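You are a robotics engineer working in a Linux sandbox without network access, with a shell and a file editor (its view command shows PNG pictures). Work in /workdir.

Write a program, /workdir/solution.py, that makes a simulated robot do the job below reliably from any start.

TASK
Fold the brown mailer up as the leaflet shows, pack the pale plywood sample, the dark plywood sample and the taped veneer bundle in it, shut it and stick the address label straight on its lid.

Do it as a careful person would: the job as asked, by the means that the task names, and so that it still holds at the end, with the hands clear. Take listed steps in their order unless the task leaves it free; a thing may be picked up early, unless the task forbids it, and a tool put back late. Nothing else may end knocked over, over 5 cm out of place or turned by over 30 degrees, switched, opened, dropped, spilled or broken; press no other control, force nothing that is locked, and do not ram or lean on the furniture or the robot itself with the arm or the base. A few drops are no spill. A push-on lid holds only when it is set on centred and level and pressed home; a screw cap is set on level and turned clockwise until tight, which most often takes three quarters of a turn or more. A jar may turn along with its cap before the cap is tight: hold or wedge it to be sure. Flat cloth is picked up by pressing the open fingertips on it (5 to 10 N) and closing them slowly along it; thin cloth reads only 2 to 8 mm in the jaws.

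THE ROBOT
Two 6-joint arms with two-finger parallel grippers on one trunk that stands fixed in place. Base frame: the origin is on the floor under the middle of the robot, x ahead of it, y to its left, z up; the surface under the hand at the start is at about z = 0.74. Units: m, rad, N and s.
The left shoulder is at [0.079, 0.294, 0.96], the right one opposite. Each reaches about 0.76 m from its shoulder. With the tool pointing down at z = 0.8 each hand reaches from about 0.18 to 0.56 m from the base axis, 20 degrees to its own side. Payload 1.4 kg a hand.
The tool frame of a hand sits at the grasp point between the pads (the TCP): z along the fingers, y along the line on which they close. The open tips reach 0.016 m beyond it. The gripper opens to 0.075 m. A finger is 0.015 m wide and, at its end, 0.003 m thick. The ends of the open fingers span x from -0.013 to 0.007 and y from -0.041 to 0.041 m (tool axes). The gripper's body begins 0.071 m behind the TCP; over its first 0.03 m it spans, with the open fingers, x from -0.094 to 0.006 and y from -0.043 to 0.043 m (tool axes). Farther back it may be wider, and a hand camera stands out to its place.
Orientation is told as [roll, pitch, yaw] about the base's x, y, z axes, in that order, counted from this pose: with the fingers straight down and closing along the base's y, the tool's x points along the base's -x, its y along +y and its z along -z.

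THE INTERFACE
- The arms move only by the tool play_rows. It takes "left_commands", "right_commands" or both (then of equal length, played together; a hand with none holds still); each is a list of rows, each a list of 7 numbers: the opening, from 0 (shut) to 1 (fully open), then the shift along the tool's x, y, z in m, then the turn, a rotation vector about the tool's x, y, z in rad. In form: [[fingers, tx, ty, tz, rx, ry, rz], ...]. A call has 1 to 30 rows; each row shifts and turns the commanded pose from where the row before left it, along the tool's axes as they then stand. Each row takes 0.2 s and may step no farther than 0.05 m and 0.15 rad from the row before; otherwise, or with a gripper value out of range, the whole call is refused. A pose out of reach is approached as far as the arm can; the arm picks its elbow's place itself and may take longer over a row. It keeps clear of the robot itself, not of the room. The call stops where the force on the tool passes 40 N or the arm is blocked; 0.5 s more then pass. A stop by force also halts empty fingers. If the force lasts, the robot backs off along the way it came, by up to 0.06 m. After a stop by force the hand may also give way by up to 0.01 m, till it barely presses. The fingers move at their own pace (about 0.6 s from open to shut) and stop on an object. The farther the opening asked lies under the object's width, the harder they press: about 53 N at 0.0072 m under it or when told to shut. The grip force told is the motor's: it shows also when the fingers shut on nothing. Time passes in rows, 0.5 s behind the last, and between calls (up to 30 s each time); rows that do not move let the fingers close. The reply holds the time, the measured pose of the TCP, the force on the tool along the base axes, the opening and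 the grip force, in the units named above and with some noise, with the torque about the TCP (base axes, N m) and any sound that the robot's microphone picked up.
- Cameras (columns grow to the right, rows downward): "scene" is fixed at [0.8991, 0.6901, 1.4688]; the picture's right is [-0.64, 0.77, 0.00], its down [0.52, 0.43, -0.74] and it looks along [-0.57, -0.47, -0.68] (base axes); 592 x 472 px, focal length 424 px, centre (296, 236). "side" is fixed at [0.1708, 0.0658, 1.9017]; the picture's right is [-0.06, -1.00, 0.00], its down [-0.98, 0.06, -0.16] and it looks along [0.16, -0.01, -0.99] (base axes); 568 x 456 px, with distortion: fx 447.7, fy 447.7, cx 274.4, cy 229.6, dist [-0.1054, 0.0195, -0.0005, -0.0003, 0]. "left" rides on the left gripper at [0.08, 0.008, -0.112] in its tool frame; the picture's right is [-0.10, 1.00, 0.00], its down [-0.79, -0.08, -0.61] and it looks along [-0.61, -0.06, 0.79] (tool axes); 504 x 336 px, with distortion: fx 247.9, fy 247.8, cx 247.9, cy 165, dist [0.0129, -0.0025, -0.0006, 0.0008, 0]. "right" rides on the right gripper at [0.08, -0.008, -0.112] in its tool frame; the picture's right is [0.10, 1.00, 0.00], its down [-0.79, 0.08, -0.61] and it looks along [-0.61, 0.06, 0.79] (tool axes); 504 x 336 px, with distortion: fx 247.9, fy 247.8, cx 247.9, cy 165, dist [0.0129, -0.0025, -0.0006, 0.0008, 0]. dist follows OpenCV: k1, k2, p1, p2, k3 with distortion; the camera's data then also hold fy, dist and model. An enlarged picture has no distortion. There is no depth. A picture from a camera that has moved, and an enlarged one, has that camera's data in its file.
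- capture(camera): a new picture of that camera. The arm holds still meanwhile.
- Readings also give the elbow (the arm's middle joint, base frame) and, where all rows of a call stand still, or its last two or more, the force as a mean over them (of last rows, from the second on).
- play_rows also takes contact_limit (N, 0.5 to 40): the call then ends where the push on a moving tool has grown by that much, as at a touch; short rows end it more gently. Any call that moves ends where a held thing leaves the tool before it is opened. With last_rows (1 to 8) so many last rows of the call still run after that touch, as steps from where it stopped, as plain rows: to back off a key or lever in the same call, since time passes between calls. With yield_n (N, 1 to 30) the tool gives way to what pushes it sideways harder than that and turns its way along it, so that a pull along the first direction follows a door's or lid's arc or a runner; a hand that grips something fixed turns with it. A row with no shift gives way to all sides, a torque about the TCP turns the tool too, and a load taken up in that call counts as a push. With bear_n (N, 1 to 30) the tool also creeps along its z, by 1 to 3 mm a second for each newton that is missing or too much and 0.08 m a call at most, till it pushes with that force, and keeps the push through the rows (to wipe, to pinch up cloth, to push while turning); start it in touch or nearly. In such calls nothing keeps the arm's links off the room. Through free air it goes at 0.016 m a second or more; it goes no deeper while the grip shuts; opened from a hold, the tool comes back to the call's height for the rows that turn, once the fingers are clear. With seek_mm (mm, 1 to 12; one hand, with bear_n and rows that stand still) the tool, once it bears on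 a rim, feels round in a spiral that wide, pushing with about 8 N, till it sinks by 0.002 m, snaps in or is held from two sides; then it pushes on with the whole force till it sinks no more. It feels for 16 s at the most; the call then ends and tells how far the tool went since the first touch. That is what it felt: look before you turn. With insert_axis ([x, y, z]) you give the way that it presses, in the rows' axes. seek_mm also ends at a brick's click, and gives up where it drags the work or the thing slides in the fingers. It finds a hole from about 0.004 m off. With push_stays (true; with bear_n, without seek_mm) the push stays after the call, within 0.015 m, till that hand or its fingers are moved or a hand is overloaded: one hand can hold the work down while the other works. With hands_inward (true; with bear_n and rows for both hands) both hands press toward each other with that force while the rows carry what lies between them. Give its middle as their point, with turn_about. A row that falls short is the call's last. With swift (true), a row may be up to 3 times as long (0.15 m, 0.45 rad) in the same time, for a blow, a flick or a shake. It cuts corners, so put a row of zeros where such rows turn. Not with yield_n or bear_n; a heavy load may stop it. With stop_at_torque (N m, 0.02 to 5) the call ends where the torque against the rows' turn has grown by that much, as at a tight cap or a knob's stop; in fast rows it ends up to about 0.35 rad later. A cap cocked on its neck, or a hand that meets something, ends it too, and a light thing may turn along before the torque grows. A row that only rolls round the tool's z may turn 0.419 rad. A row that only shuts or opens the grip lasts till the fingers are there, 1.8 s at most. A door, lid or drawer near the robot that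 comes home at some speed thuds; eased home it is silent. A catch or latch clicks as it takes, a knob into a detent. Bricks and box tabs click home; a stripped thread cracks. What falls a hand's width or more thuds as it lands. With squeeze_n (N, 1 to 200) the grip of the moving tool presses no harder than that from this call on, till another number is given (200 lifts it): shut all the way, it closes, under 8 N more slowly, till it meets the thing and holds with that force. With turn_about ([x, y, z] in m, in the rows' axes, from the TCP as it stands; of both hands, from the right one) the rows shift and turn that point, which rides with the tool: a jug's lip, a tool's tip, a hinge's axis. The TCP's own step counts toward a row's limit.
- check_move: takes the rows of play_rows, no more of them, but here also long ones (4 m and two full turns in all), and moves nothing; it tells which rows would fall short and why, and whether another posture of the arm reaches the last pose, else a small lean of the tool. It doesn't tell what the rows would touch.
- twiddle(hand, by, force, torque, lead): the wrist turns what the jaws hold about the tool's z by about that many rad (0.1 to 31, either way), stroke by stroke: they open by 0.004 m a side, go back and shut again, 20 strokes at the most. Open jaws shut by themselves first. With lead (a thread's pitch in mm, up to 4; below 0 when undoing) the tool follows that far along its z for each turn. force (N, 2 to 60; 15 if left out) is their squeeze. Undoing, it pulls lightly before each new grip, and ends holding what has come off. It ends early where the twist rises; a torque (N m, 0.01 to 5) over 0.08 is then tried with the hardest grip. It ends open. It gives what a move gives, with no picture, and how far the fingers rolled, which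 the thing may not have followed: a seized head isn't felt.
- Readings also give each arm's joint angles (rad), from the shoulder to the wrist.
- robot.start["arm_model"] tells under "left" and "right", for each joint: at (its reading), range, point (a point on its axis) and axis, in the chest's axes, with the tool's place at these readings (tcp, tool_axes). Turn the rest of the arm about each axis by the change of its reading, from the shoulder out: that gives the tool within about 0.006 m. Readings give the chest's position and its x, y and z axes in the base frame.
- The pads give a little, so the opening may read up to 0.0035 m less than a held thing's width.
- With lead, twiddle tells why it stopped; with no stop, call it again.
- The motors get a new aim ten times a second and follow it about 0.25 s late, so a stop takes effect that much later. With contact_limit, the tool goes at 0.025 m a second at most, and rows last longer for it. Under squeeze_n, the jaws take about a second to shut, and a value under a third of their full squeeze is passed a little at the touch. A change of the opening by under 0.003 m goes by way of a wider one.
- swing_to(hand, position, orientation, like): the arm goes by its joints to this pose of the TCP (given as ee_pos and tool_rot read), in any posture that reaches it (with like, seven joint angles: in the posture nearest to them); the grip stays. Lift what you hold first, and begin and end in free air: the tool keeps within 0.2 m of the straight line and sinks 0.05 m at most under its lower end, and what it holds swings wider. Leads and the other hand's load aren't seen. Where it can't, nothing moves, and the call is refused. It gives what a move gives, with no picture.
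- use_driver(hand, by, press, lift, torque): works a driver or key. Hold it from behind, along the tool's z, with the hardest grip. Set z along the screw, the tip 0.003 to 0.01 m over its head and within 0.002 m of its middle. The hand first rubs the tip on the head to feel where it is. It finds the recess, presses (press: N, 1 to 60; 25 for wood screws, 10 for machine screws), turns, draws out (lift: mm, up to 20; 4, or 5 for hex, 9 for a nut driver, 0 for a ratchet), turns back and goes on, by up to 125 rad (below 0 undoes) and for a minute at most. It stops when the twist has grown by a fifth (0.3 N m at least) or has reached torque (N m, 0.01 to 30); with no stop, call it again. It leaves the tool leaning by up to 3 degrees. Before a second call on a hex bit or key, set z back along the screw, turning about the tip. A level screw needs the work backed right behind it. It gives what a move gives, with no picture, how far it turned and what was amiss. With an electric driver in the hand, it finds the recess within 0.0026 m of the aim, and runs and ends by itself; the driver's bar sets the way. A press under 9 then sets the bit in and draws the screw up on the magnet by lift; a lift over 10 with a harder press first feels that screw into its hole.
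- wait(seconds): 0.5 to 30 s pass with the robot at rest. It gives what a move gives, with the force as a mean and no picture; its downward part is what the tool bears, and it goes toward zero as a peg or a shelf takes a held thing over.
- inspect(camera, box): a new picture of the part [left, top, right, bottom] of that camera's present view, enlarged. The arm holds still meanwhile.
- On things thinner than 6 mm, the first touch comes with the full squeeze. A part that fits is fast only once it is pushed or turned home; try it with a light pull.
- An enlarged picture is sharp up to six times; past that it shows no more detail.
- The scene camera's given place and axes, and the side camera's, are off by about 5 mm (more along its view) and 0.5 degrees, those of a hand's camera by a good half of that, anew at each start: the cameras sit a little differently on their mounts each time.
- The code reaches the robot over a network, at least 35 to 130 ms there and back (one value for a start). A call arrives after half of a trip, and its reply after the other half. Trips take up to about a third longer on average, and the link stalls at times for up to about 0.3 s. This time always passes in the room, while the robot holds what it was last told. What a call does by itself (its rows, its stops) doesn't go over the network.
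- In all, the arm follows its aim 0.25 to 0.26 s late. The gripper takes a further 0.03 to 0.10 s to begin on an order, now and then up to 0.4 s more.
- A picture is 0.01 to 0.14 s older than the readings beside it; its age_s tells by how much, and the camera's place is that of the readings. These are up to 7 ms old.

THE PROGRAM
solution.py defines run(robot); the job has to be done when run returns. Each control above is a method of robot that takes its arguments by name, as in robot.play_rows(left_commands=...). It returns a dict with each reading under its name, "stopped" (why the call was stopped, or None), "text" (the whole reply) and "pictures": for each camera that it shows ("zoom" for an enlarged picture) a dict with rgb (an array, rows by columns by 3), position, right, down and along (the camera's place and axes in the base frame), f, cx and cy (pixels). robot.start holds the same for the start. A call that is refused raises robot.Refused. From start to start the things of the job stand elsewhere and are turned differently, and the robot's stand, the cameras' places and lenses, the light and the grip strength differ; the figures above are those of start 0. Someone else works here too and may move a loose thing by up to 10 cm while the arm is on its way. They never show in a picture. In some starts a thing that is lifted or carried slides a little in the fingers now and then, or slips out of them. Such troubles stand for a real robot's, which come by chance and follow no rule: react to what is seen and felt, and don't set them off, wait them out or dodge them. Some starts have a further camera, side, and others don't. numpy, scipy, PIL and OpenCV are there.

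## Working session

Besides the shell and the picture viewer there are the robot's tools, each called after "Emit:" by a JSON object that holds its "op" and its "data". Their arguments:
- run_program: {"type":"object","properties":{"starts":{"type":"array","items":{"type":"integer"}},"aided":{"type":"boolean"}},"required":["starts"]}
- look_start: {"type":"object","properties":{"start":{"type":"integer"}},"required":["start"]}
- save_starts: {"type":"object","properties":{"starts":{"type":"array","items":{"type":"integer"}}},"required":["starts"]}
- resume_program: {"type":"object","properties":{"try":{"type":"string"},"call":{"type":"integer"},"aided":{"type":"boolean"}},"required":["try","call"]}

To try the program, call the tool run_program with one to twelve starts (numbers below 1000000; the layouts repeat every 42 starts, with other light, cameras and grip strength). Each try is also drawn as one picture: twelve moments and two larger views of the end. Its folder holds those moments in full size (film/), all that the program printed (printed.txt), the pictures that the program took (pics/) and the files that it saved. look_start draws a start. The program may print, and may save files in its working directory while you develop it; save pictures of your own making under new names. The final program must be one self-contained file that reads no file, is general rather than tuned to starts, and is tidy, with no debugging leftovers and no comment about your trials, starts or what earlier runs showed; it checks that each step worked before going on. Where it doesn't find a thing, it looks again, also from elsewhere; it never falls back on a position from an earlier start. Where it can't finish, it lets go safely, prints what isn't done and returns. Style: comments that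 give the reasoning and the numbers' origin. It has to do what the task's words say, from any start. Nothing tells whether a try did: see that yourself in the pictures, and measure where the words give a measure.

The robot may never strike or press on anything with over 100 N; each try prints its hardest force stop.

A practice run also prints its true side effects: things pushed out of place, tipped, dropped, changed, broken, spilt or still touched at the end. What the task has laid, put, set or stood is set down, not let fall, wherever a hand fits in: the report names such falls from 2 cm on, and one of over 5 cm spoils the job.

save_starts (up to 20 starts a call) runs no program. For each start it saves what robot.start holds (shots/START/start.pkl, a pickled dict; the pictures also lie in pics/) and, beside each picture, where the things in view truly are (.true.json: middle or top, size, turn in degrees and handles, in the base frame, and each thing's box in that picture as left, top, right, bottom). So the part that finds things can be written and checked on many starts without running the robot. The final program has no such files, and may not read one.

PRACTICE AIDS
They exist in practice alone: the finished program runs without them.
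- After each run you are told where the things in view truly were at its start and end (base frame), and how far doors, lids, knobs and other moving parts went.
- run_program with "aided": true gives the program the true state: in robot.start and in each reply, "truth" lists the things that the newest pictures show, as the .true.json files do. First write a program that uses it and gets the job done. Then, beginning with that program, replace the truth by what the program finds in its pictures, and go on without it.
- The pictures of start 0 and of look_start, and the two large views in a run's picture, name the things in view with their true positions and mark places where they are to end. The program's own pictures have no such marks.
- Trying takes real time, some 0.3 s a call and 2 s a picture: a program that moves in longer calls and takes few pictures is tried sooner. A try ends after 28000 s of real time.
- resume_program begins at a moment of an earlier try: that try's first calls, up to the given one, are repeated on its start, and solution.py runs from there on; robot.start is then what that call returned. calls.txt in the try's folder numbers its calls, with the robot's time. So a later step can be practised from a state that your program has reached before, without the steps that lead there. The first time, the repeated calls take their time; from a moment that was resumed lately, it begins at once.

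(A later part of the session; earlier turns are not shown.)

View /workdir/runs/072_start338/film.png

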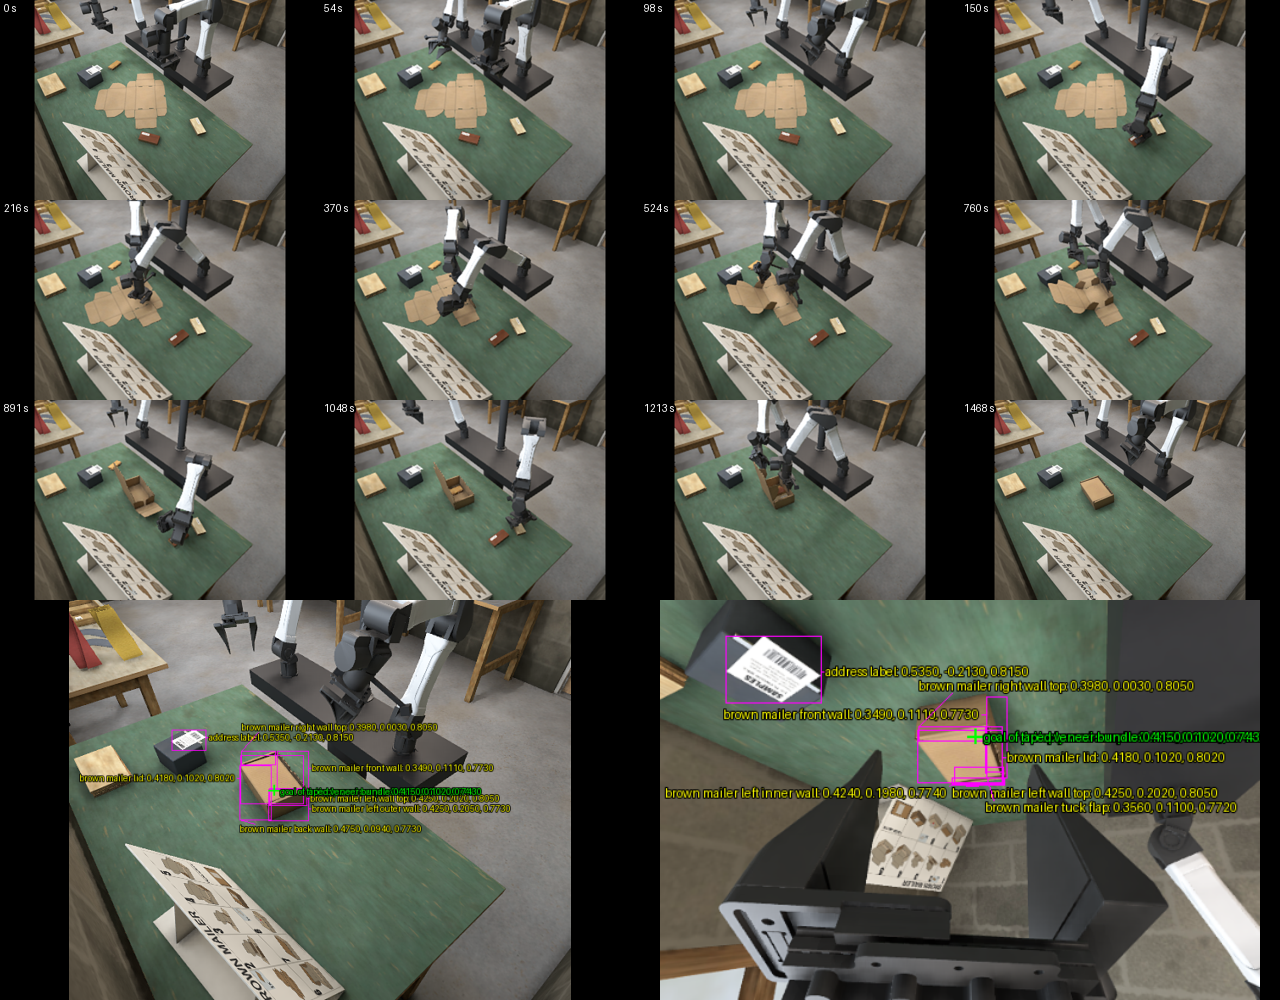

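```bash
cd /workdir; awk '/STEP roll/{f=1} f' runs/072_start342/log.txt | grep -v '   fit\|there' | cut -c1-200 | head -100
```

```text
STEP roll the sides in 709.1
cost low 4.2
plan roll l 4.2 left [-97.5 -12.   80. ] [ 0.   0.5 -0.9] [ 0.  -0.9 -0.5] hold rbe/132,98/-50/1
grab 723.2 R[103 70 45] d[1 0 -4] F[-1 3 2] o2 box[-1 3 2]0/0 fw=86
erect 724.8 R[103 56 45] d[0 1 -4] F[-3 2 10] o2 bw=55
erect 726.4 R[102 42 40] d[0 0 -6] F[-2 1 8] o2 bw=72
erect 728.0 R[101 32 34] d[0 2 -5] F[-1 2 6] o2 bw=89
handle 729.0 R[101 31 33] d[0 1 -5] F[-2 1 10] o2 
roll-4 732.1 L[-187 -14 75] d[6 -2 2] F[0 0 -1] box[-1 2 2]0/0 low=40
roll-3 734.1 L[-149 -11 106] d[4 1 2] F[-3 0 0] box[-1 2 3]0/1 liw=4 low=63 lwt=4
roll-2 735.7 L[-113 -13 114] d[2 -1 -2] F[-2 1 0] lfe=88 low=82
roll-1 736.9 L[-92 -13 116] d[1 -1 0] F[-2 0 2] o32 box[-1 2 2]0/1 liw=7 low=90 lwt=8
roll0 738.2 L[-84 -11 99] d[-1 0 3] F[-2 0 4] o50 box[0 3 1]0/0 liw=13 lwt=21
roll1 740.0 L[-74 -11 84] d[2 1 2] F[0 1 3] o54 lwt=52
roll2 741.3 L[-79 -12 66] d[-5 0 -4] F[-2 2 2] o45 liw=10 low=86 lwt=92
roll3 742.8 L[-79 -12 63] d[-4 0 1] F[-1 1 5] o35 liw=16
roll4 744.5 L[-82 -13 56] d[-6 -1 2] F[1 1 4] o31 liw=33 low=88 lwt=97
roll4 745.2 L[-81 -12 55] d[-5 0 1] F[-1 0 5] o31 
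roll5 746.6 L[-83 -10 46] d[-4 2 2] F[1 0 2] o32 liw=47
roll6 748.3 L[-81 -6 29] d[-2 5 3] F[2 -1 4] o26 liw=63
roll7 749.1 L[-84 -6 28] d[2 6 6] F[2 -2 8] o23 box[-1 2 1]0/0 
roll8 749.9 L[-85 -6 27] d[5 6 6] F[4 -2 10] o23 
shut 752.2 L[-91 -6 27] d[3 6 7] F[2 -1 7] o8 R[102 29 32] d[1 0 -6] F[-1 2 11] o2 liw=109 lwt=71
SHUT 0 [89.9, 70.7, 109.4] 89.1 85.5 8.5
   !! heard: click, click
slide 756.9 L[-91 -5 25] d[4 8 11] F[2 -5 17] o9 liw=100 lwt=80
SLID 1 [89.7, 80.5, 99.8] 89.1 85.5 9.299999999999999
OPEN 1 [89.6, 80.7, 98.6] 89.1 85.5 24.5
up 761.0 L[-86 -11 85] d[0 1 0] F[1 0 -2] o24 
ease 762.1 R[103 30 34] d[2 1 -4] F[-2 1 3] o2 
ROLLED 1 [89.6, 80.7, 98.6] 89.1 85.5 24.5
ANG 773.5 q0.93 [ 427.  102. -107.] fw=85 bw=83 rfe=84 rbe=86 row=24  err[-2.8 -2.9 -0.5] 
STEP roll the sides in 773.5
cost row 4.3
plan roll r 4.3 right [97.5  0.  80. ] [ 0.   0.3 -0.9] [ 0.  -0.9 -0.3] hold fw/-62,98/30/-1
grab 788.7 L[-61 -66 36] d[1 -2 -2] F[0 -1 0] o2 box[-3 0 1]0/0 bw=84
handle 790.1 L[-61 -64 37] d[1 -1 -1] F[-2 -1 12] o2 fw=88
roll-4 793.3 R[188 2 77] d[-5 2 5] F[0 -1 -3] box[-3 0 2]0/0 row=42
roll-3 795.2 R[152 1 105] d[-1 1 0] F[1 0 -1] riw=4 row=63 rwt=5
roll-2 796.9 R[116 1 113] d[1 0 -3] F[2 -1 0] rfe=89 row=82
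roll-1 798.0 R[91 -1 118] d[-2 -1 2] F[2 -1 2] o32 box[-3 0 1]0/0 riw=8 row=90 rwt=9
roll0 799.4 R[79 1 101] d[-5 1 6] F[3 0 3] o50 rbe=90 riw=13 rwt=26
roll1 801.1 R[75 1 81] d[-1 1 0] F[-1 -1 3] o59 riw=11 rwt=54
roll2 802.2 R[78 0 67] d[4 0 -4] F[-1 1 3] o46 riw=14 row=83 rwt=87
roll3 803.4 R[81 1 61] d[6 0 -2] F[0 0 7] o33 riw=42 rwt=74
   !! stopped in row 3 (right hand): the held thing left the tool; the commanded pose is now the measured one
anchor 805.4 [0. 0. 0. 0. 0. 0.] [ 0.   0.   0.   0.  -0.1 -0.1] 
anchor 806.6 [0. 0. 0. 0. 0. 0.] [ 0.1  0.  -0.3  0.5  0.   0. ] 
roll4 806.6 R[94 1 47] d[0 0 0] F[-1 0 0] o30 box[-5 -1 2]0/0 riw=50 row=87 rwt=79
   q [ 40.  30. 115.   1.  93.  63.]
roll4 809.4 R[82 1 49] d[6 0 -5] F[-4 1 2] o32 box[-5 -1 1]0/0 riw=67
roll5 810.9 R[90 0 41] d[12 0 -4] F[1 -1 3] o32 riw=75 rwt=87
roll6 812.6 R[86 -2 24] d[7 -2 -1] F[-2 0 3] o25 box[-4 -1 1]0/0 riw=82 row=89 rwt=84
roll7 813.5 R[88 -3 24] d[2 -3 2] F[-2 1 3] o19 riw=86 rwt=81
roll8 814.3 R[90 -3 25] d[-1 -1 4] F[-5 0 2] o18 riw=88
shut 816.7 L[-61 -65 37] d[1 -1 -1] F[-1 -1 10] o2 R[93 -2 24] d[0 -2 5] F[-3 0 1] o9 riw=111 rwt=69
SHUT 0 [90.0, 68.8, 111.2] 83.6 87.5 8.8
slide 820.8 R[92 -3 24] d[-2 -3 9] F[2 -4 14] o9 
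SLID 0 [90.0, 69.2, 110.9] 83.6 87.5 8.9
slide 825.4 R[91 -3 24] d[-3 -4 9] F[1 -3 21] o9 
SLID 0 [90.0, 70.1, 110.0] 83.6 87.5 8.9
slide 830.4 R[91 -4 24] d[-3 -4 9] F[0 -3 22] o9 riw=109 rwt=71
SLID 0 [89.9, 71.1, 109.0] 83.6 87.5 8.9
OPEN 0 [89.0, 67.8, 99.4] 83.6 87.5 24.2
up 834.3 R[89 -2 83] d[2 0 -2] F[1 0 -1] o24 box[-4 -1 2]0/1 rbe=86 rfe=86 riw=66 row=52 rwt=48
press 841.5 R[100 -2 69] d[3 -2 3] F[0 0 20] box[-4 -1 1]0/0 riw=69 row=49
PRESSED 0 [48.1, 49.5, 69.7] 83.6 87.5 0.1
ease 848.3 L[-61 -65 37] d[1 -2 -1] F[0 -1 1] o2 box[-4 -1 2]0/0 rbe=84 riw=66
ROLLED 0 [47.3, 47.7, 65.8] 83.6 87.6 0.1
ANG 858.0 q0.91 [ 423.  104. -107.] fw=87 bw=83 rfe=85 rbe=82 row=46 rwt=48 riw=65  err[-4.  -2.4 -0.1] 
STEP roll the sides in 858.0
cost row 2.5
plan roll r 2.5 right [ 97.5 -22.   80. ] [ 0.   0.2 -1. ] [ 0.  -1.  -0.2] hold fw/-62,98/30/-1
grab 870.6 L[-59 -65 35] d[3 -1 -3] F[0 0 1] o2 box[-4 0 2]1/0 row=47
handle 872.0 L[-60 -64 35] d[2 0 -3] F[-1 1 14] o2 
roll2 874.7 R[78 -23 107] d[-2 -1 0] F[3 -1 0] o75 rbe=87 rfe=88 row=73
roll3 875.9 R[63 -22 108] d[1 0 -1] F[7 0 3] o75 box[-4 0 1]1/0 rbe=90 rfe=90 row=90
roll4 877.8 R[53 -22 88] d[1 0 1] F[4 -1 1] o70 box[-4 0 2]1/0 
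roll5 879.5 R[60 -22 52] d[1 0 5] F[3 -2 9] o54 box[-4 0 1]1/0 rbe=104 riw=94 row=85 rwt=24
   !! stopped in row 1 (right hand): the held thing left the tool; the commanded pose is now the measured one
anchor 881.5 [0. 0. 0. 0. 0. 0.] [ 0.   0.   0.  -0.1  0.   0. ] 
anchor 882.2 [0. 0. 0. 0. 0. 0.] [-0.1  0.   0.   0.2  0.1  0. ] 
roll5 882.2 R[84 -22 38] d[1 1 0] F[1 1 0] o52 box[-5 1 2]1/0 rbe=98 row=82 rwt=26
   q [ 39.  34. 111.   4.  83.  62.]
   !! stopped in row 2 (right hand): the held thing left the tool; the commanded pose is now the measured one
anchor 883.9 [0. 0. 0. 0. 0. 0.] [0.1 0.  0.  0.  0.1 0. ] 
anchor 884.7 [0. 0. 0. 0. 0. 0.] [0.  0.  0.  0.1 0.  0. ] 
 884.7 L[-60 -65 34] d[0 0 0] F[-1 -1 0] o2 riw=100 rwt=21
   q [ 39.  34. 111.   4.  83.  62.]
roll5 886.7 R[60 -22 49] d[1 -1 2] F[-1 0 8] o52 box[-5 1 1]1/0 rbe=95 riw=98 rwt=26
roll6 888.2 R[94 -24 16] d[22 -2 -12] F[0 0 1] o35 box[-4 0 2]0/0 rbe=90 riw=118 row=90 rwt=61
roll7 889.7 R[99 -24 16] d[12 -2 -6] F[2 -2 1] o21 box[-3 -1 2]0/0 
roll8 890.5 R[98 -25 15] d[7 -2 -5] F[-6 1 -1] o15 
shut 892.9 L[-60 -65 35] d[2 -2 -3] F[1 -1 6] o2 R[95 -25 15] d[1 -2 -5] F[-1 0 -1] o8 box[-2 -1 2]0/0 
SHUT 0 [90.3, 61.3, 118.4] 83.7 87.3 8.0
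slide 897.6 R[94 -25 15] d[0 -3 0] F[1 -3 10] o9 box[-2 -1 1]0/0 
SLID 0 [90.4, 61.4, 118.2] 83.7 87.3 8.7
slide 902.2 R[93 -25 15] d[-1 -3 0] F[0 -1 15] o9 
SLID 0 [90.3, 62.1, 117.6] 83.7 87.3 8.6
slide 907.1 R[92 -25 15] d[-1 -3 0] F[-1 -2 21] o8 
```

```bash
cd /workdir; cat src/ops.py | sed -n 1,290p
```

```text
STIFF={'fw':.45,'bw':.5,'l':.45,'tf':.43,'fe':.145,'be':.145,'ow':.3,'wt':.3,'iw':.3,'lw':.27}
def stiffness(n): return STIFF.get(n) or STIFF[n[1:]]
def moment(n,th,rest): return 1000*stiffness(n)*rad(max(0,min(th-rest,.36*th+10)))
def sprung(th): return max(0,min(.6*th,.75*(th-18)))
def bent(ang,**k): return dict(ang,**k)
class Hinge:
    """the crease of panel n, abreast of its point x, y"""
    def __init__(s,ang,n,x,y):
        parent,at,out,_=PANELS[n]; R,t=fold(ang)[parent]; s.r=(A([x,y])-at)@out; s.name=n; s.x,s.y=x,y
        s.c=R@[*(A([x,y])-s.r*A(out)),1.5]+t; s.e=R@[*out,0]; s.n=R[:,2]
    def out(s,th): return s.e*np.cos(rad(th))+s.n*np.sin(rad(th))
    def at(s,th,r,off): return s.c+r*s.out(th)-(off+1.5)*s.out(th+90)
    def polar(s,p,off):
        a,b=(p-s.c)@s.e,(p-s.c)@s.n; r=np.hypot(a,b); return (deg(np.arctan2(b,a)+np.arcsin(min(1,(off+1.5)/r)))+90)%360-90,r
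def between(x,xs,Rs):
    u=np.interp(x,xs,range(len(xs))); i=min(int(u),len(xs)-2); return Rs[i]@expm((u-i)*logm(Rs[i].T@Rs[i+1]))
def grab(b,h,w,N=12):
    """takes hold of a handle, sets its wall upright and leans on it"""
    (above,_),(at,_),*way=w.path(b.ang,0)[:-2]; travel(b,h,above,28); b.go({h:at},v=14); b.grip(h,0,hold=3,squeeze_n=50); b.show('grab',[h]); b.held[h]=w,dict(b.ang)
    if w.n=='fw': return b.go({h:[at.but(g=0,F=-6*Z),way[-1][0].but(F=-N*Z)]},v=8,w=.06,tag='handle')
    for g,ang in way:
        th=ang['bw']; _,y,z=g.p-[0,61.5,1.5]; M=moment('bw',th,b.ang['bw'])+30*np.cos(rad(th))-80; down=np.clip(M/max(-y,1),4,11 if y<2 else 5)
        b.go({h:g.but(F=[0,-np.clip((M+down*y)/z,0,.35*down+1.5),-down])},v=6,w=.06,tag='erect')
    if N: b.go({h:g.but(F=-N*Z)},tag='handle',hold=1)
def backed(b,h,g,far):
    """the goal g drawn back along the fingers, or more upward where the arm can't follow that"""
    home=b.M.T@unit([60,-300*h,TABLE]-b.c); ways=[g.by(*far*unit(d)) for d in(-g.R[:,2],Z-g.R[:,2],Z,Z+.5*home,Z+home)]; R=b.M@g.R
    return max(ways,key=lambda e:min(.05,b.arm[h].solve(b.c+b.M@e.p-R@e.pt,R,ik(h,b.c+b.M@e.p-R@e.pt,R)[0])[1]))
def hold(b,h,g,N=19):
    if hasattr(g,'handle'): return grab(b,h,g.handle)
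    travel(b,h,backed(b,h,g,45),g.g); b.go({h:g.by(0,0,10)}); b.go({h:g.by(0,0,0)},v=6); b.go({h:g.but(F=-N*Z)},tag='hold')
def unhold(b,h,far=45,fast=False):
    """a wall that nothing holds fast is eased back to where it rests, since it overshoots if it snaps back"""
    if h in b.held:
        w,before=b.held.pop(h); angs=w.eased(before)[:1 if fast else 3]
        b.go({h:[w.goal(e,F=-3*Z) for e in angs]},v=7,w=.07,tag='ease'); b.go({h:w.goal(angs[-1],28)},rows=4,squeeze_n=200); return b.go({h:w.goal(angs[-1],28,55)},v=20)
    g=b.goal(h).but(F=0*Z); b.go({h:[g,backed(b,h,g,far)]})
def in_turn(b):
    """the order in which the hands leave: the upper one first, but an arm that reaches across before the one whose place it takes"""
    return sorted(NAME,key=lambda h:(apart(balls(h,WATCH,75),b.balls(-h),BEHIND>15)<80,-b.at(h)[2]))
def park(b,*hands):
    for h in hands or in_turn(b):
        if np.abs(b.arm[h].q-WATCH).max()>.001: travel(b,h,WATCH,0 if b.label and h==RIGHT else 75)
        if b.arm[h].astray or np.abs(b.arm[h].qm-b.arm[h].q).max()>.02: b.anchor(h)
def alone(b,h):
    """the other hand gets out of the way of one that works alone"""
    if np.abs(b.arm[-h].q-AWAY).max()>.001: travel(b,-h,AWAY,75)
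def sweep(b,h,p,Rs,offs,rest,step,most):
    """carries the finger round the crease. The arm is soft, so it leans on with most of the crease's force, and adds what its lag shows to be missing"""
    H=p.H; aimed=None; th=p.ths[0]; extra=0; along=lambda a,v:np.interp(a,p.ths,v); shift=lambda a:A([along(a,v) for v in p.shifts.T])
    for i in range(24):
        th,r=H.polar(b.at(h)-shift(th if aimed is None else aimed),along(th+step/2,offs))
        if th>p.ths[-1]-2-10*(r<p.radii[-1]-12): break
        if aimed is not None:
            lag=aimed-th
            if extra>=most and lag>.8*asked: break
            extra=np.clip(extra+.02*most*(lag-1)*r/50,-.3*most,most)
        aimed=min(th+step,p.ths[-1]+2); asked=aimed-th; mid=(th+2*aimed)/3; want=along(aimed,p.radii)
        F=(.75*moment(H.name,aimed,rest)/want+extra)*(H.out(mid+90)-H.out(mid)*np.tan(rad(12*np.clip((r-want)/5+1,0,1.6))))
        b.go({h:G(H.at(aimed,r+np.clip(want-r,-5,3),along(aimed,offs))+shift(aimed),between(aimed,p.ths,Rs),0,F)},v=8,tag=f'{H.name}{th:.0f}r{r:.0f}x{extra:.0f}')
    return th
class Push:
    """a fold by one finger tip: the way in, the sweep from first to goal with the tip at the panel's points spot(angle), and the way back out"""
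    def __init__(s,b,n,spot,first,goal,enter,leave,also=(),along=lambda th:{}):
        s.H=Hinge(b.ang,n,*spot(first)); s.k=len(enter); s.ths=np.linspace(first,goal,int((goal-first)/24)+2); s.axis=np.cross(s.H.e,s.H.n)
        hinges=[Hinge(bent(b.ang,**along(th)),n,*spot(th)) for th in s.ths]; s.radii=[e.r for e in hinges]; s.shifts=A([e.c-s.H.c for e in hinges])
        s.after=bent(b.ang,**{n:max(sprung(goal),b.ang[n]) if goal>100 else goal-6}); back=np.linspace(goal,s.after[n],4)[1:]
        at=lambda th,gap,where:Contact(n,*where,bent(b.ang,**{n:th},**along(th)),gap,also,most=np.interp(th,[60,110],[30,13]) if also else 13)
        s.stages=enter+[at(th,0,spot(th)) for th in s.ths]+[at(th,gap,spot(goal)) for th,gap in zip(back,(1,2,10))]+leave(s.after)
def plan_push(b,pushes,near):
    best=(np.inf,)
    for p in pushes: best=team(b,p.stages,(lambda P,o:near(P,o,p)) if callable(near) else near,best)
    if len(best)==1: return best
    return *best,[p for p in pushes if p.stages is best[3]][0]
def pause(b,seconds):
    while seconds>0: b.last={**b.last,**b.r.wait(seconds=min(30,seconds))}; seconds-=30
    b.truth()
def push(b,pushes,near,step=11,most=7,dwell=0,lift=0):
    plan=(np.inf,)
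    for ways in pushes:
        if len(plan)==1: plan=plan_push(b,ways,near)
    yield plan[0]
    cost,h,g,stages,goals,p=plan; n=p.H.name; rest=b.ang[n]; j=p.k+len(p.ths); log('plan',n,round(cost,1),NAME[h],p.H.x,'hold',getattr(g,'handle',g.p),g.R[:,2].round(1),g.g)
    travel(b,h,goals[0],0); hold(b,-h,g)
    if lift: e=g.handle.goal(bent(b.ang,fw=84)); b.go({-h:[e,e.by(0,0,lift)]},v=8,w=.07,tag='lift')
    for i,(s,e) in enumerate(zip(stages[1:p.k+1],goals[1:]),1):
        if lift and i==p.k: b.go({-h:[g.handle.goal(bent(b.ang,fw=87)),g.but(g=0,F=-12*Z)]},v=6,w=.07,tag='lower')
        if e.p[2]<9 and not isinstance(s,Contact): b.exact(h,e,1.5,v=15,tag='in')
        else: b.go({h:e.but(F=.6*s.n*moment(n,s.ang[n],rest)/norm(e.p-p.H.c)) if isinstance(s,Contact) else e},v=10 if isinstance(s,Contact) else 20,tag='in')
    sweep(b,h,p,[e.R for e in goals[p.k:j]],[s.off(e.R[None])[0] for s,e in zip(stages[p.k:j],goals[p.k:])],rest,step,most)
    pause(b,dwell); b.show('top'); F=b.goal(h).F
    b.go({h:[e.but(F=u*norm(F)*s.n) for e,s,u in zip(goals[j:j+3],stages[j:],(.35,.12,0))]},v=9,tag='out'); b.go({h:goals[j+3:]},v=25); unhold(b,-h); b.ang=bent(b.ang,**{n:p.after[n]})
def front_pushes(b,goal=140):
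    r=b.ang['fw']; a=bent(b.ang,fw=max(r,14)); out=[]
    for x in(45,-45,22,-22,68,-68):
        enter=[Stage([x,-142,60],b.ang),Stage([x,-138,8],b.ang),Stage([x,-119,6.5+max(0,r-20)*.6],a,{'fw':12})] if r<40 else [Stage([x,-135,80],b.ang),Contact('fw',x,-108,b.ang,14)]
        out.append(Push(b,'fw',lambda th:(x,np.interp(th,[32,70,100,140],[-114,-108,-108,-114])),max(r+8,32) if r<40 else r,goal,enter,lambda e:[Stage([x,-105,100],e)]))
    return out
SHUT=A([(x,y*r,z,r) for x,z,r in FINGER for y in(1,-1)])
def flat_ear_pushes(b,n,goal=145):
    s=1 if n[0]=='r' else -1; r=b.ang[n]; out=[]
    for y in(88,):
        flap=Block([s*170,0,12],0,[66,63,12])
        def graze(R):
            B=(SHUT[:,:3]-TIP)@np.swapaxes(R,1,2); gap=(flap.away(B+[s*145,y,11])-SHUT[:,3]).min(-1)
            depth=9*np.where((B[...,2]>4)&(B[...,2]<30),(s*B[...,0]-SHUT[:,3])/np.maximum(B[...,2],4),9).min(-1)
            return (np.maximum(2-gap,0)/2)**2+(np.maximum(6-depth,0)/2.5)**2
        enter=[Stage([s*190,y,60],b.ang),Stage([s*176,y,13],b.ang),Stage([s*142,y,13],bent(b.ang,**{n:max(r,25)}),{n:30},like=graze)]
        out.append(Push(b,n,lambda th:(s*np.interp(th,[30,70],[143,145]),y),max(r+8,30),goal,enter,lambda e:[Stage([s*135,y,100],e)]))
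    return out
def plan_erect(b,n):
    """the wrist can't follow the wall through a right angle, so it takes two or three strokes. Where even that fails,
    a part of the way will do for now: the raised lid takes less room, so the mailer can then be slid farther out"""
    for stroke,last,toll in((60,90,0),(52,90,0),(44,90,0),(48,82,8),(60,70,16),(60,58,20),(46,46,24)):
        ang=bent(b.ang,fw=87,tilt=0); stages=[]; starts=[]; top=0
        if sprung(last)<ang['bw']+10: break
        while top<last-7:
            top=min(last,ang['bw']+stroke); more=handle_stages(ang,*by_ear(n,top)); more[0].fresh=True; starts.append(len(stages)); stages+=more; ang=bent(ang,bw=sprung(top))
        plan=team(b,stages,by_front(87))
        if plan[0]<25: return plan[0]+toll,*plan[1:3],[plan[4][i] for i in starts]
    return np.inf,
def erect(b,n,dwell=14):
    """raises the back wall by its ear n while the other hand holds the front wall"""
    plan=plan_erect(b,n); yield plan[0]
    cost,h,g,strokes=plan; log('plan erect',round(cost,1),NAME[h],[e.handle for e in strokes],'hold',g.handle); travel(b,h,strokes[0],28); hold(b,-h,g); guess=bent(b.ang,fw=87,tilt=0)
    for e in strokes:
        b.ang=dict(guess); grab(b,h,e.handle,0); pause(b,dwell); b.show('top'); unhold(b,h); guess['bw']=sprung(e.handle.up['bw'])
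    unhold(b,-h); b.ang=bent(guess,bw=.8*guess['bw'])
def ear_pushes(b,n,goal=150):
    """the finger slides down the ear as it folds it, which draws the wall in; a level finger would push the wall back out"""
    s=1 if n[0]=='r' else -1; k=1 if n[1]=='b' else -1; r=b.ang[n]; out=[]
    for y in((80,) if k>0 else(88,98)):
        H=Hinge(b.ang,n,s*150,k*y); clear=lambda e:Stage(H.at(e[n],H.r+12,28)+45*Z,e)
        out.append(Push(b,n,lambda th:(s*150,k*np.interp(th,[70,goal],[y,75])),r,goal,[clear(b.ang),Contact(n,s*150,k*y,b.ang,16)],lambda e:[clear(e)]))
    return out
def near_hinge(P,o,p):
    d=P-p.H.c; lever=np.abs(d@p.axis)/o; return np.where(lever<1.65,7*lever**2,np.inf)+norm(d[:,:2],axis=1)/80+abs(o-60)/20
def ear_pose(way,t,o,y,F=0,bend=0):
    s,k,cam,beta=way; out=k*Y; R0=frame(-Z*np.cos(rad(beta))-cam*X*np.sin(rad(beta)),cam*X); Q=rot(rot(k*X,t)@Y,-s*bend); crease=A([s*100,k*y,1.5])
    return G(crease+Q@[s*22,0,1.2+5*np.sin(rad(beta))],Q@rot(k*X,t)@R0,o,-F*Z,TIP-Y*np.sign(R0[:,1]@out)*(o/2+1.2))
def ear_stages(b,n,top):
    k=1 if n=='bw' else -1; rest=b.ang[n]; t0=max(-2.4,rest-20); ways=[(s,k,cam,beta) for s in(1,-1) for cam in(1,-1) for beta in(20,26,32,38)]; like=A([((w[3]-28)/12)**2+b.shun.get(w[:3],0) for w in ways])
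    touch={e+p:45 for e in'rl' for p in(n[0]+'e','ow','lw')}; stages=[Posed([ear_pose(w,t0,70,58).by(0,0,45+rest*.6) for w in ways],b.ang,touch,like)]
    return ways,stages+[Posed([ear_pose(w,t,o,y) for w in ways],bent(b.ang,**{n:max(rest,t+rest-max(t0,0))}),touch) for t,o,y in[(t0,70,58)]+[(t,55,63) for t in np.linspace(t0,top,5)[1:]]]
def plan_ear(b,n):
    best=(np.inf,)
    for top in(60,50,40):
        ways,stages=ear_stages(b,n,top); k=ways[0][1]; plan=team(b,stages,lambda P,o:norm((P-[0,k*30,0])[:,:2],axis=1)/60+abs(o-56)/20)
        if plan[0]+(60-top)/4<best[0]: best=plan[0]+(60-top)/4,plan[1],plan[2],ways[stages[0].goals.index(plan[4][0])],top
        if best[0]<(70-top)/4+2: break
    return best
def take_ear(b,h,way,rest,top):
    """pinches an ear up off the table, clamps it edge to edge and tilts it, and its wall with it, to top"""
    a=b.arm[h]; P=lambda *e:ear_pose(way,*e); up=rot(way[1]*X,rest)@Z
    for i,dip in enumerate((-3.6,-2.5,-4.1,-3)):
        t=dip if rest<5 else rest-4
        b.go({h:P(t,69,58).by(*12*up)}); b.exact(h,P(t,69,57).by(0,0,4),v=5); b.go({h:P(t,69,57,6)},rows=2)
        b.go({h:P(t,60,58,8)},rows=2,squeeze_n=10); b.go({h:P(t,62,58,8).but(g=52)},tag='shut'); t+=7
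        b.go({h:P(t,a.opening,121-a.opening,8).but(g=50)},w=.035,tag='tilt'); b.go({h:P(t,55,64.6,5).but(g=43)},rows=3,hold=1,squeeze_n=35,tag='clamp')
        for goal in np.linspace(t,top,int((top-t)/15)+2)[1:]:
            if a.opening<49: break
            b.go({h:P(goal,55,64.6-goal/20,5).but(g=43).by(0,0,goal/40)},w=.05,tag='tilt'); t=goal
        log('EAR',i,a.opening)
        if a.opening>49: return
        drop_ear(b,h,way,t,20)
    b.shun[way[:3]]=b.shun.get(way[:3],0)+3; raise Short('ear slips')
def drop_ear(b,h,way,t,far=55):
    if b.arm[h].opening>49: b.go({h:ear_pose(way,t,55,64.6,0,13).but(g=43).by(0,0,1.5)},w=.07,tag='bend')
    e=ear_pose(way,t,62,63,0,13*(b.arm[h].opening>49)).by(0,0,1.5); b.go({h:e},squeeze_n=200,tag='open'); b.go({h:e.but(p=e.p-20*e.R[:,2])},v=8,tag='off'); b.go({h:e.but(p=e.p-far*e.R[:,2])})
def raise_by_ear(b,n,dwell=20):
    plan=plan_ear(b,n); yield plan[0]
    cost,h,g,way,top=plan; log('plan ear',n,round(cost,1),NAME[h],way,top,'hold',g.p,g.R[:,2].round(1),g.g); rest=b.ang[n]
    travel(b,h,ear_pose(way,0,70,58).by(0,0,45+rest*.6),70); hold(b,-h,g); take_ear(b,h,way,rest,top); pause(b,dwell); t=.55*top-3
    b.go({h:ear_pose(way,t,55,63,2).but(g=43).by(0,0,1.5)},w=.07,tag='back'); drop_ear(b,h,way,t); unhold(b,-h); b.ang=bent(b.ang,**{n:.45*top})
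def some(P): return P[np.linspace(0,len(P)-1,5).astype(int)]
def haul(b,P):
    """slides the flat blank along the poses P by one of its ears"""
    best=(np.inf,)
    for n in(n for n,most in(('bw',20),('fw',55)) if b.ang[n]<most):
        ways,stages=ear_stages(b,n,max(12,b.ang[n]+10)); last=stages[-1]; folded=A([np.inf if b.ang['rl'[s<0]+n[0]+'e']>15 else 0 for s,*_ in ways])
        for h in NAME:
            cost=lambda b,s:rate(b,h,A([g.p+g.R@(TIP-g.pt) for g in s.goals]),A([g.R for g in s.goals]),s.opening,s.ang,s.touch)
            c=folded+stages[0].like+np.max([cost(b,s)[2] for s in stages],0)
            if c.min()>=best[0]: continue
            qs,_,cs=zip(*[cost(moved(b,p),last) for p in some(P)])
            c=c+np.max([*cs,cost(moved(b,P[-1]),stages[0])[2]],0)+np.where(np.abs(np.diff(qs,axis=0)).max((0,2))>1.5,np.inf,0)
            if c.min()<best[0]: best=c.min(),h,ways[c.argmin()],b.ang[n]
    yield best[0]
    cost,h,way,rest=best; top=max(12,rest+10); log('plan haul',round(cost,1),NAME[h],way,P[0],P[-1]); alone(b,h); travel(b,h,ear_pose(way,0,70,58).by(0,0,45+rest*.6),70); take_ear(b,h,way,rest,top)
    g=ear_pose(way,top-4,55,64).but(g=43).by(0,0,4); b.go({h:[b.into(g,p) for p in P]},v=15,w=.07,tag='haul',tries=0); b.set(*P[-1])
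    pins=[e for _,e,B in holders(b,-h,[Stage(b.at(h),b.ang)],lambda P,o:abs(o-56)/20) if apart(B,b.balls(h),BEHIND>15)>75]; log('pins',len(pins))
    try:
        if pins: hold(b,-h,pins[0],8)
    except Blocked: pins=[]
    drop_ear(b,h,way,top-8)
    if pins: unhold(b,-h)
def moved(b,pose): c=copy.copy(b); c.set(*pose); return c
RAISE=((15,4,4,45,55,1.2),(35,6,6,45,55,1.5),(60,7,6,45,55,1.7),(80,7,6,45,55,2),(90,8,7,45,55,2.5))
ROLL=((90,28,12,42,55,3),(90,52,13,38,48,3.5),(90,74,13,35,40,4),(90,90,15,33,32,5),(90,90,35,35,22,4.5),(90,90,55,39,12,4),(90,89,72,43,4,3.5),(90,78,93,45,0,3.5),(90,74,104,45,0,3))
class Flap:
    """stages of a hand at side flap n. The inner finger pushes the inner wall at r from its crease, and the outer finger comes to back the outer wall"""
    def __init__(s,b,n,handle):
        s.n=n; s.s=1 if n=='r' else -1; s.ways=[(beta,cam,y) for beta in(0,10,20,30,40) for cam in(-1,1) for y in(0,-12,-22)]; s.stages=[]; s.now=bent(b.ang,**handle[1])
    def add(s,x,z,t,o,ang,F=(0,0)):
        goals=[]
        for beta,cam,y in s.ways:
            R=rot(Y,s.s*t)@rot(X,beta)@frame(-Z,cam*Y); goals.append(G([s.s*x,y,z],R,o,[s.s*F[0],0,F[1]],TIP-Y*np.sign(s.s*R[0,1])*o/2))
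        s.stages.append(Posed(goals,ang,{s.n+k:70 for k in('ow','wt','iw','fe','be')},A([(beta/30)**2+abs(y+10)/24 for beta,_,y in s.ways])/10))
    def push(s,ow,wt,iw,r,t,f,gap=0):
        if s.now[s.n+'ow']<38: wt=max(wt,s.now[s.n+'wt']+3)
        ang=bent(s.now,**{s.n+k:a for k,a in zip(('ow','wt','iw'),(ow,wt,iw))}); R,t0=fold(ang)[s.n+'iw']; x,_,z=(R@[s.s*(173.1+r),0,-1.5-gap]+t0)*[s.s,1,1]
        across=105+np.interp(wt+iw,[65,87,105],[7,3,0])-x; t=max(t,(wt+iw<100)*min(55,deg(np.arctan2(z-46,across))))
        s.add(x,z,t,(ow>85)*np.clip(across/np.cos(rad(t)),0,75),ang,f*(R[:,2]*[s.s,1,1])[::2])
def raise_flap(b,n,lift=34):
    """the mailer is lifted by its front wall, so that a finger gets under the flat flap"""
    handle=by_front(87); f=Flap(b,n,handle); x,_,z=on(f.now,n+'iw',f.s*235.8,0,0)*[f.s,1,1]; z=max(12,z-20)
    for e in((x+30,z+45,50),(x+20,z+2,55),(x-14,z,55)): f.add(*e,0,f.now)
    for e in RAISE[:3]: f.push(*e)
    f.push(28,3,3,45,55,0); f.push(28,3,3,90,55,0,8); plan=team(b,f.stages,handle); yield plan[0]
    cost,h,g,_,goals=plan; log('plan raise',n,round(cost,1),NAME[h],'hold',g.handle)
    travel(b,h,goals[0],0); hold(b,-h,g); g=g.but(g=0); b.go({-h:[g,g.by(0,0,lift)]},v=8,tag='lift')
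    b.go({h:goals[1]},v=15); b.go({h:goals[2]},v=6,tag='under'); b.go({-h:[g,g.but(F=-13*Z)],h:goals[3]},v=6,tag='lower')
    b.go({h:goals[4:6]},v=10,tag='raise'); b.go({h:goals[6:]},v=15,tag='out'); unhold(b,-h); b.ang=bent(b.ang,**{n+'ow':26})
REROLL=((90,72,56,45,18,4),(90,78,72,45,8,4))+ROLL[-2:]
def roll_stages(b,n,handle,dr=-12):
    f=Flap(b,n,handle); ow,wt,iw=(b.ang[n+k] for k in('ow','wt','iw'))
    if wt<25 or ow<38:
        f.push(ow,wt,iw,90,55,0,15); f.push(ow,wt,iw,45,55,0,15)
        for e in RAISE:
            if e[0]>ow: f.push(*e)
        for e in ROLL: f.push(*e[:3],e[3]+dr*(e[2]<60),*e[4:])
    else:
        for th,r,t,o,back,F in((ow,50,55,75,60,0),(ow,50,55,75,10,0),((ow+90)/2,48,55,75,0,1.5),(90,46,55,75,0,3),(90,42,40,68,0,3)):
            ang=bent(f.now,**{n+'ow':th}); x,_,z=on(ang,n+'ow',f.s*(103.3+r),0,0)*[f.s,1,1]+rot(Y,t)@[-o,0,back]; f.add(x,z,t,o,ang,-F*A([np.sin(rad(th)),-np.cos(rad(th))]))
        f.push(90,wt+5,iw+5,45 if iw>30 else 35,27,3)
        for e in REROLL if iw>30 else ROLL:
            if e[1]+e[2]>min(wt+iw+15,160): f.push(*e[:3],e[3]+dr*(e[2]<56),*e[4:])
    ang=f.stages[-1].ang; f.add(94,20,0,14,ang); f.add(88,85,0,24,ang); f.add(97.5,80,0,0,ang)
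    return f.stages
def roll(b,n,dr=-12,squeeze=60):
    other='rl'[n=='r']; state=lambda tag:log(tag,b.clicks-clicks,[b.real[n+k] for k in('ow','wt','iw')],b.real['bw'],b.real['fw'],a.opening)
    for handle,toll in[(by_front(87),0)] if b.ang[other+'ow']>80 else[(by_ear(other+'be',90),0),(by_ear(other+'be',87),12)]:
        plan=team(b,roll_stages(b,n,handle,dr),handle)
        if len(plan)>1: break
    yield plan[0]+toll
    cost,h,g,_,goals=plan; log('plan roll',n,round(cost,1),NAME[h],goals[-1].p,goals[-1].R[:,2],goals[-1].R[:,0],'hold',g.handle); clicks=b.clicks; a=b.arm[h]
    travel(b,h,goals[0],goals[0].g); hold(b,-h,g); b.go({h:goals[1]},v=15,squeeze_n=12); dF=0*Z; path=goals[2:-3]
    for i,e in enumerate(path,len(ROLL)-len(path)):
        for k in range(1+2*(i>1)):
            b.go({h:e.but(F=e.F+dF)},v=8,w=.07,tag=f'roll{i}'); free=[i<5,1,1]; need=b.need(h)*free; dF=dF*free+.6*need; dF*=min(1,6/(norm(dF)+1e-6))
            if norm(need)<1.5: break
        if b.at(h,e.pt)[2]>e.p[2]+15: raise Short('the fingers are caught on the side wall')
    shut,up,over=goals[-3:]
    for k in range(4):
        b.go({h:shut.but(g=0)},rows=3,hold=6,squeeze_n=squeeze if k<2 else 60); b.show('shut'); state('SHUT')
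        if a.opening<13: break
        b.go({h:shut.but(g=a.opening+4)},hold=1); state('EASED')
    doubled=6<a.opening<13
    for press,squeeze in((9,10),(16,18),(20,30))*doubled:
        b.go({h:shut.but(g=0)},hold=3,squeeze_n=squeeze); b.go({h:[shut.by(0,y,-z,g=0,F=-press*Z) for y,z in((8,2),(-8,4),(0,6))]},v=4,tag='slide'); state('SLID')
        if b.clicks>clicks: break
    b.go({h:shut.but(p=b.at(h,shut.pt))}); b.grip(h,24,squeeze_n=200); state('OPEN'); b.go({h:up},v=20,tag='up'); b.truth()
    if doubled and b.clicks==clicks:
        b.exact(h,over); b.go({h:over.by(0,0,-13)},v=5); b.go({h:over.by(0,0,-14,F=-22*Z)},tag='press'); pause(b,3); state('PRESSED'); b.go({h:[over.by(0,0,-13),over.by(0,0,15)]})
    unhold(b,-h,fast=b.clicks>clicks); state('ROLLED')
    if b.clicks>clicks: b.latched.add(n); b.ang=bent(b.ang,bw=84,fw=87,tilt=0,**{n+k:a for k,a in LATCHED.items()})
    else: b.ang=bent(b.ang,**{n+'ow':52,n+'wt':60,n+'iw':50})
def carry(b,P):
    """one hand takes the front wall from above and slides the mailer along the poses P"""
    Rw,t=fold(b.ang)['fw']; up=-Rw[:,1]; touch={'fw':60}
    goals=[G(Rw@[u,-103,1.5]+t,rot(Rw[:,2],beta)@frame(-up,cam*Rw[:,0]),26) for u in(30,-30) for beta in range(-50,51,10) for cam in(1,-1)]; best=(np.inf,)
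    for h in NAME:
        p=A([g.p for g in goals]); R=A([g.R for g in goals]); c=np.abs(R[:,:,2]@X); qs,_,cs=zip(*[rate(moved(b,pose),h,p,R,26,b.ang,touch) for pose in some(P)])
        c=c+np.max([*cs,*(rate(moved(b,pose),h,p-50*R[:,:,2],R,26,b.ang,touch)[2] for pose in P[[0,-1]])],0)+np.where(np.abs(np.diff(qs,axis=0)).max((0,2))>1.5,np.inf,0)
        if c.min()<best[0]: best=c.min(),h,goals[c.argmin()]
    yield best[0]
    c,h,g=best; log('plan carry',round(c,1),h,g.p,g.R[:,2],P[0],P[-1]); above=g.by(*-50*g.R[:,2]); alone(b,h); travel(b,h,above,g.g); b.go({h:g},v=12); b.grip(h,0,hold=3,squeeze_n=30); b.show('held')
    b.go({h:[b.into(g.but(g=0),p) for p in P]},v=15,w=.07,tag='carry',tries=0); b.set(*P[-1]); b.grip(h,g.g,squeeze_n=200); b.go({h:above},v=20,tag='up')
def cheapest(b,h,ways,like,touch):
    """ways[k][i] is the goal of way k at moment i; gives the cost of each way"""
    cost=A(like,float)
    for goals,t in zip(zip(*ways),touch): cost=cost+rate(b,h,A([g.p+g.R@(TIP-g.pt) for g in goals]),A([g.R for g in goals]),goals[0].g,b.ang,t)[2]
    return cost
SAMPLES=('first','second','third')
GRIPS=[(G([u,0,4+5*abs(np.sin(rad(beta)))],rot(Y,beta)@frame(-Z,cam*X),72),(beta/30)**2+abs(u)/15) for beta in range(-54,55,9) for cam in(1,-1) for u in(0,-14,14,-28,28)]
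def note(b,n,pose): b.things[n]=A(pose); b.blocks[n]=Block([*pose[:2],TABLE+9],pose[2],SAMPLE)
def takes(b,n):
    """for each hand the grips on sample n and their cost; the jaws may meet it askew, since it turns straight as they shut"""
    ways=[(i,b.into(g.but(R=rot(Z,skew)@g.R),b.things[n]),c+(skew/10)**2) for i,(g,c) in enumerate(GRIPS) for skew in(0,-14,14,-26,26)]; free={n:40,'table':15}
    return {h:(ways,cheapest(b,h,[[g,g.by(0,0,50)] for _,g,_ in ways],[c for *_,c in ways],[free]*2)) for h in NAME}
```

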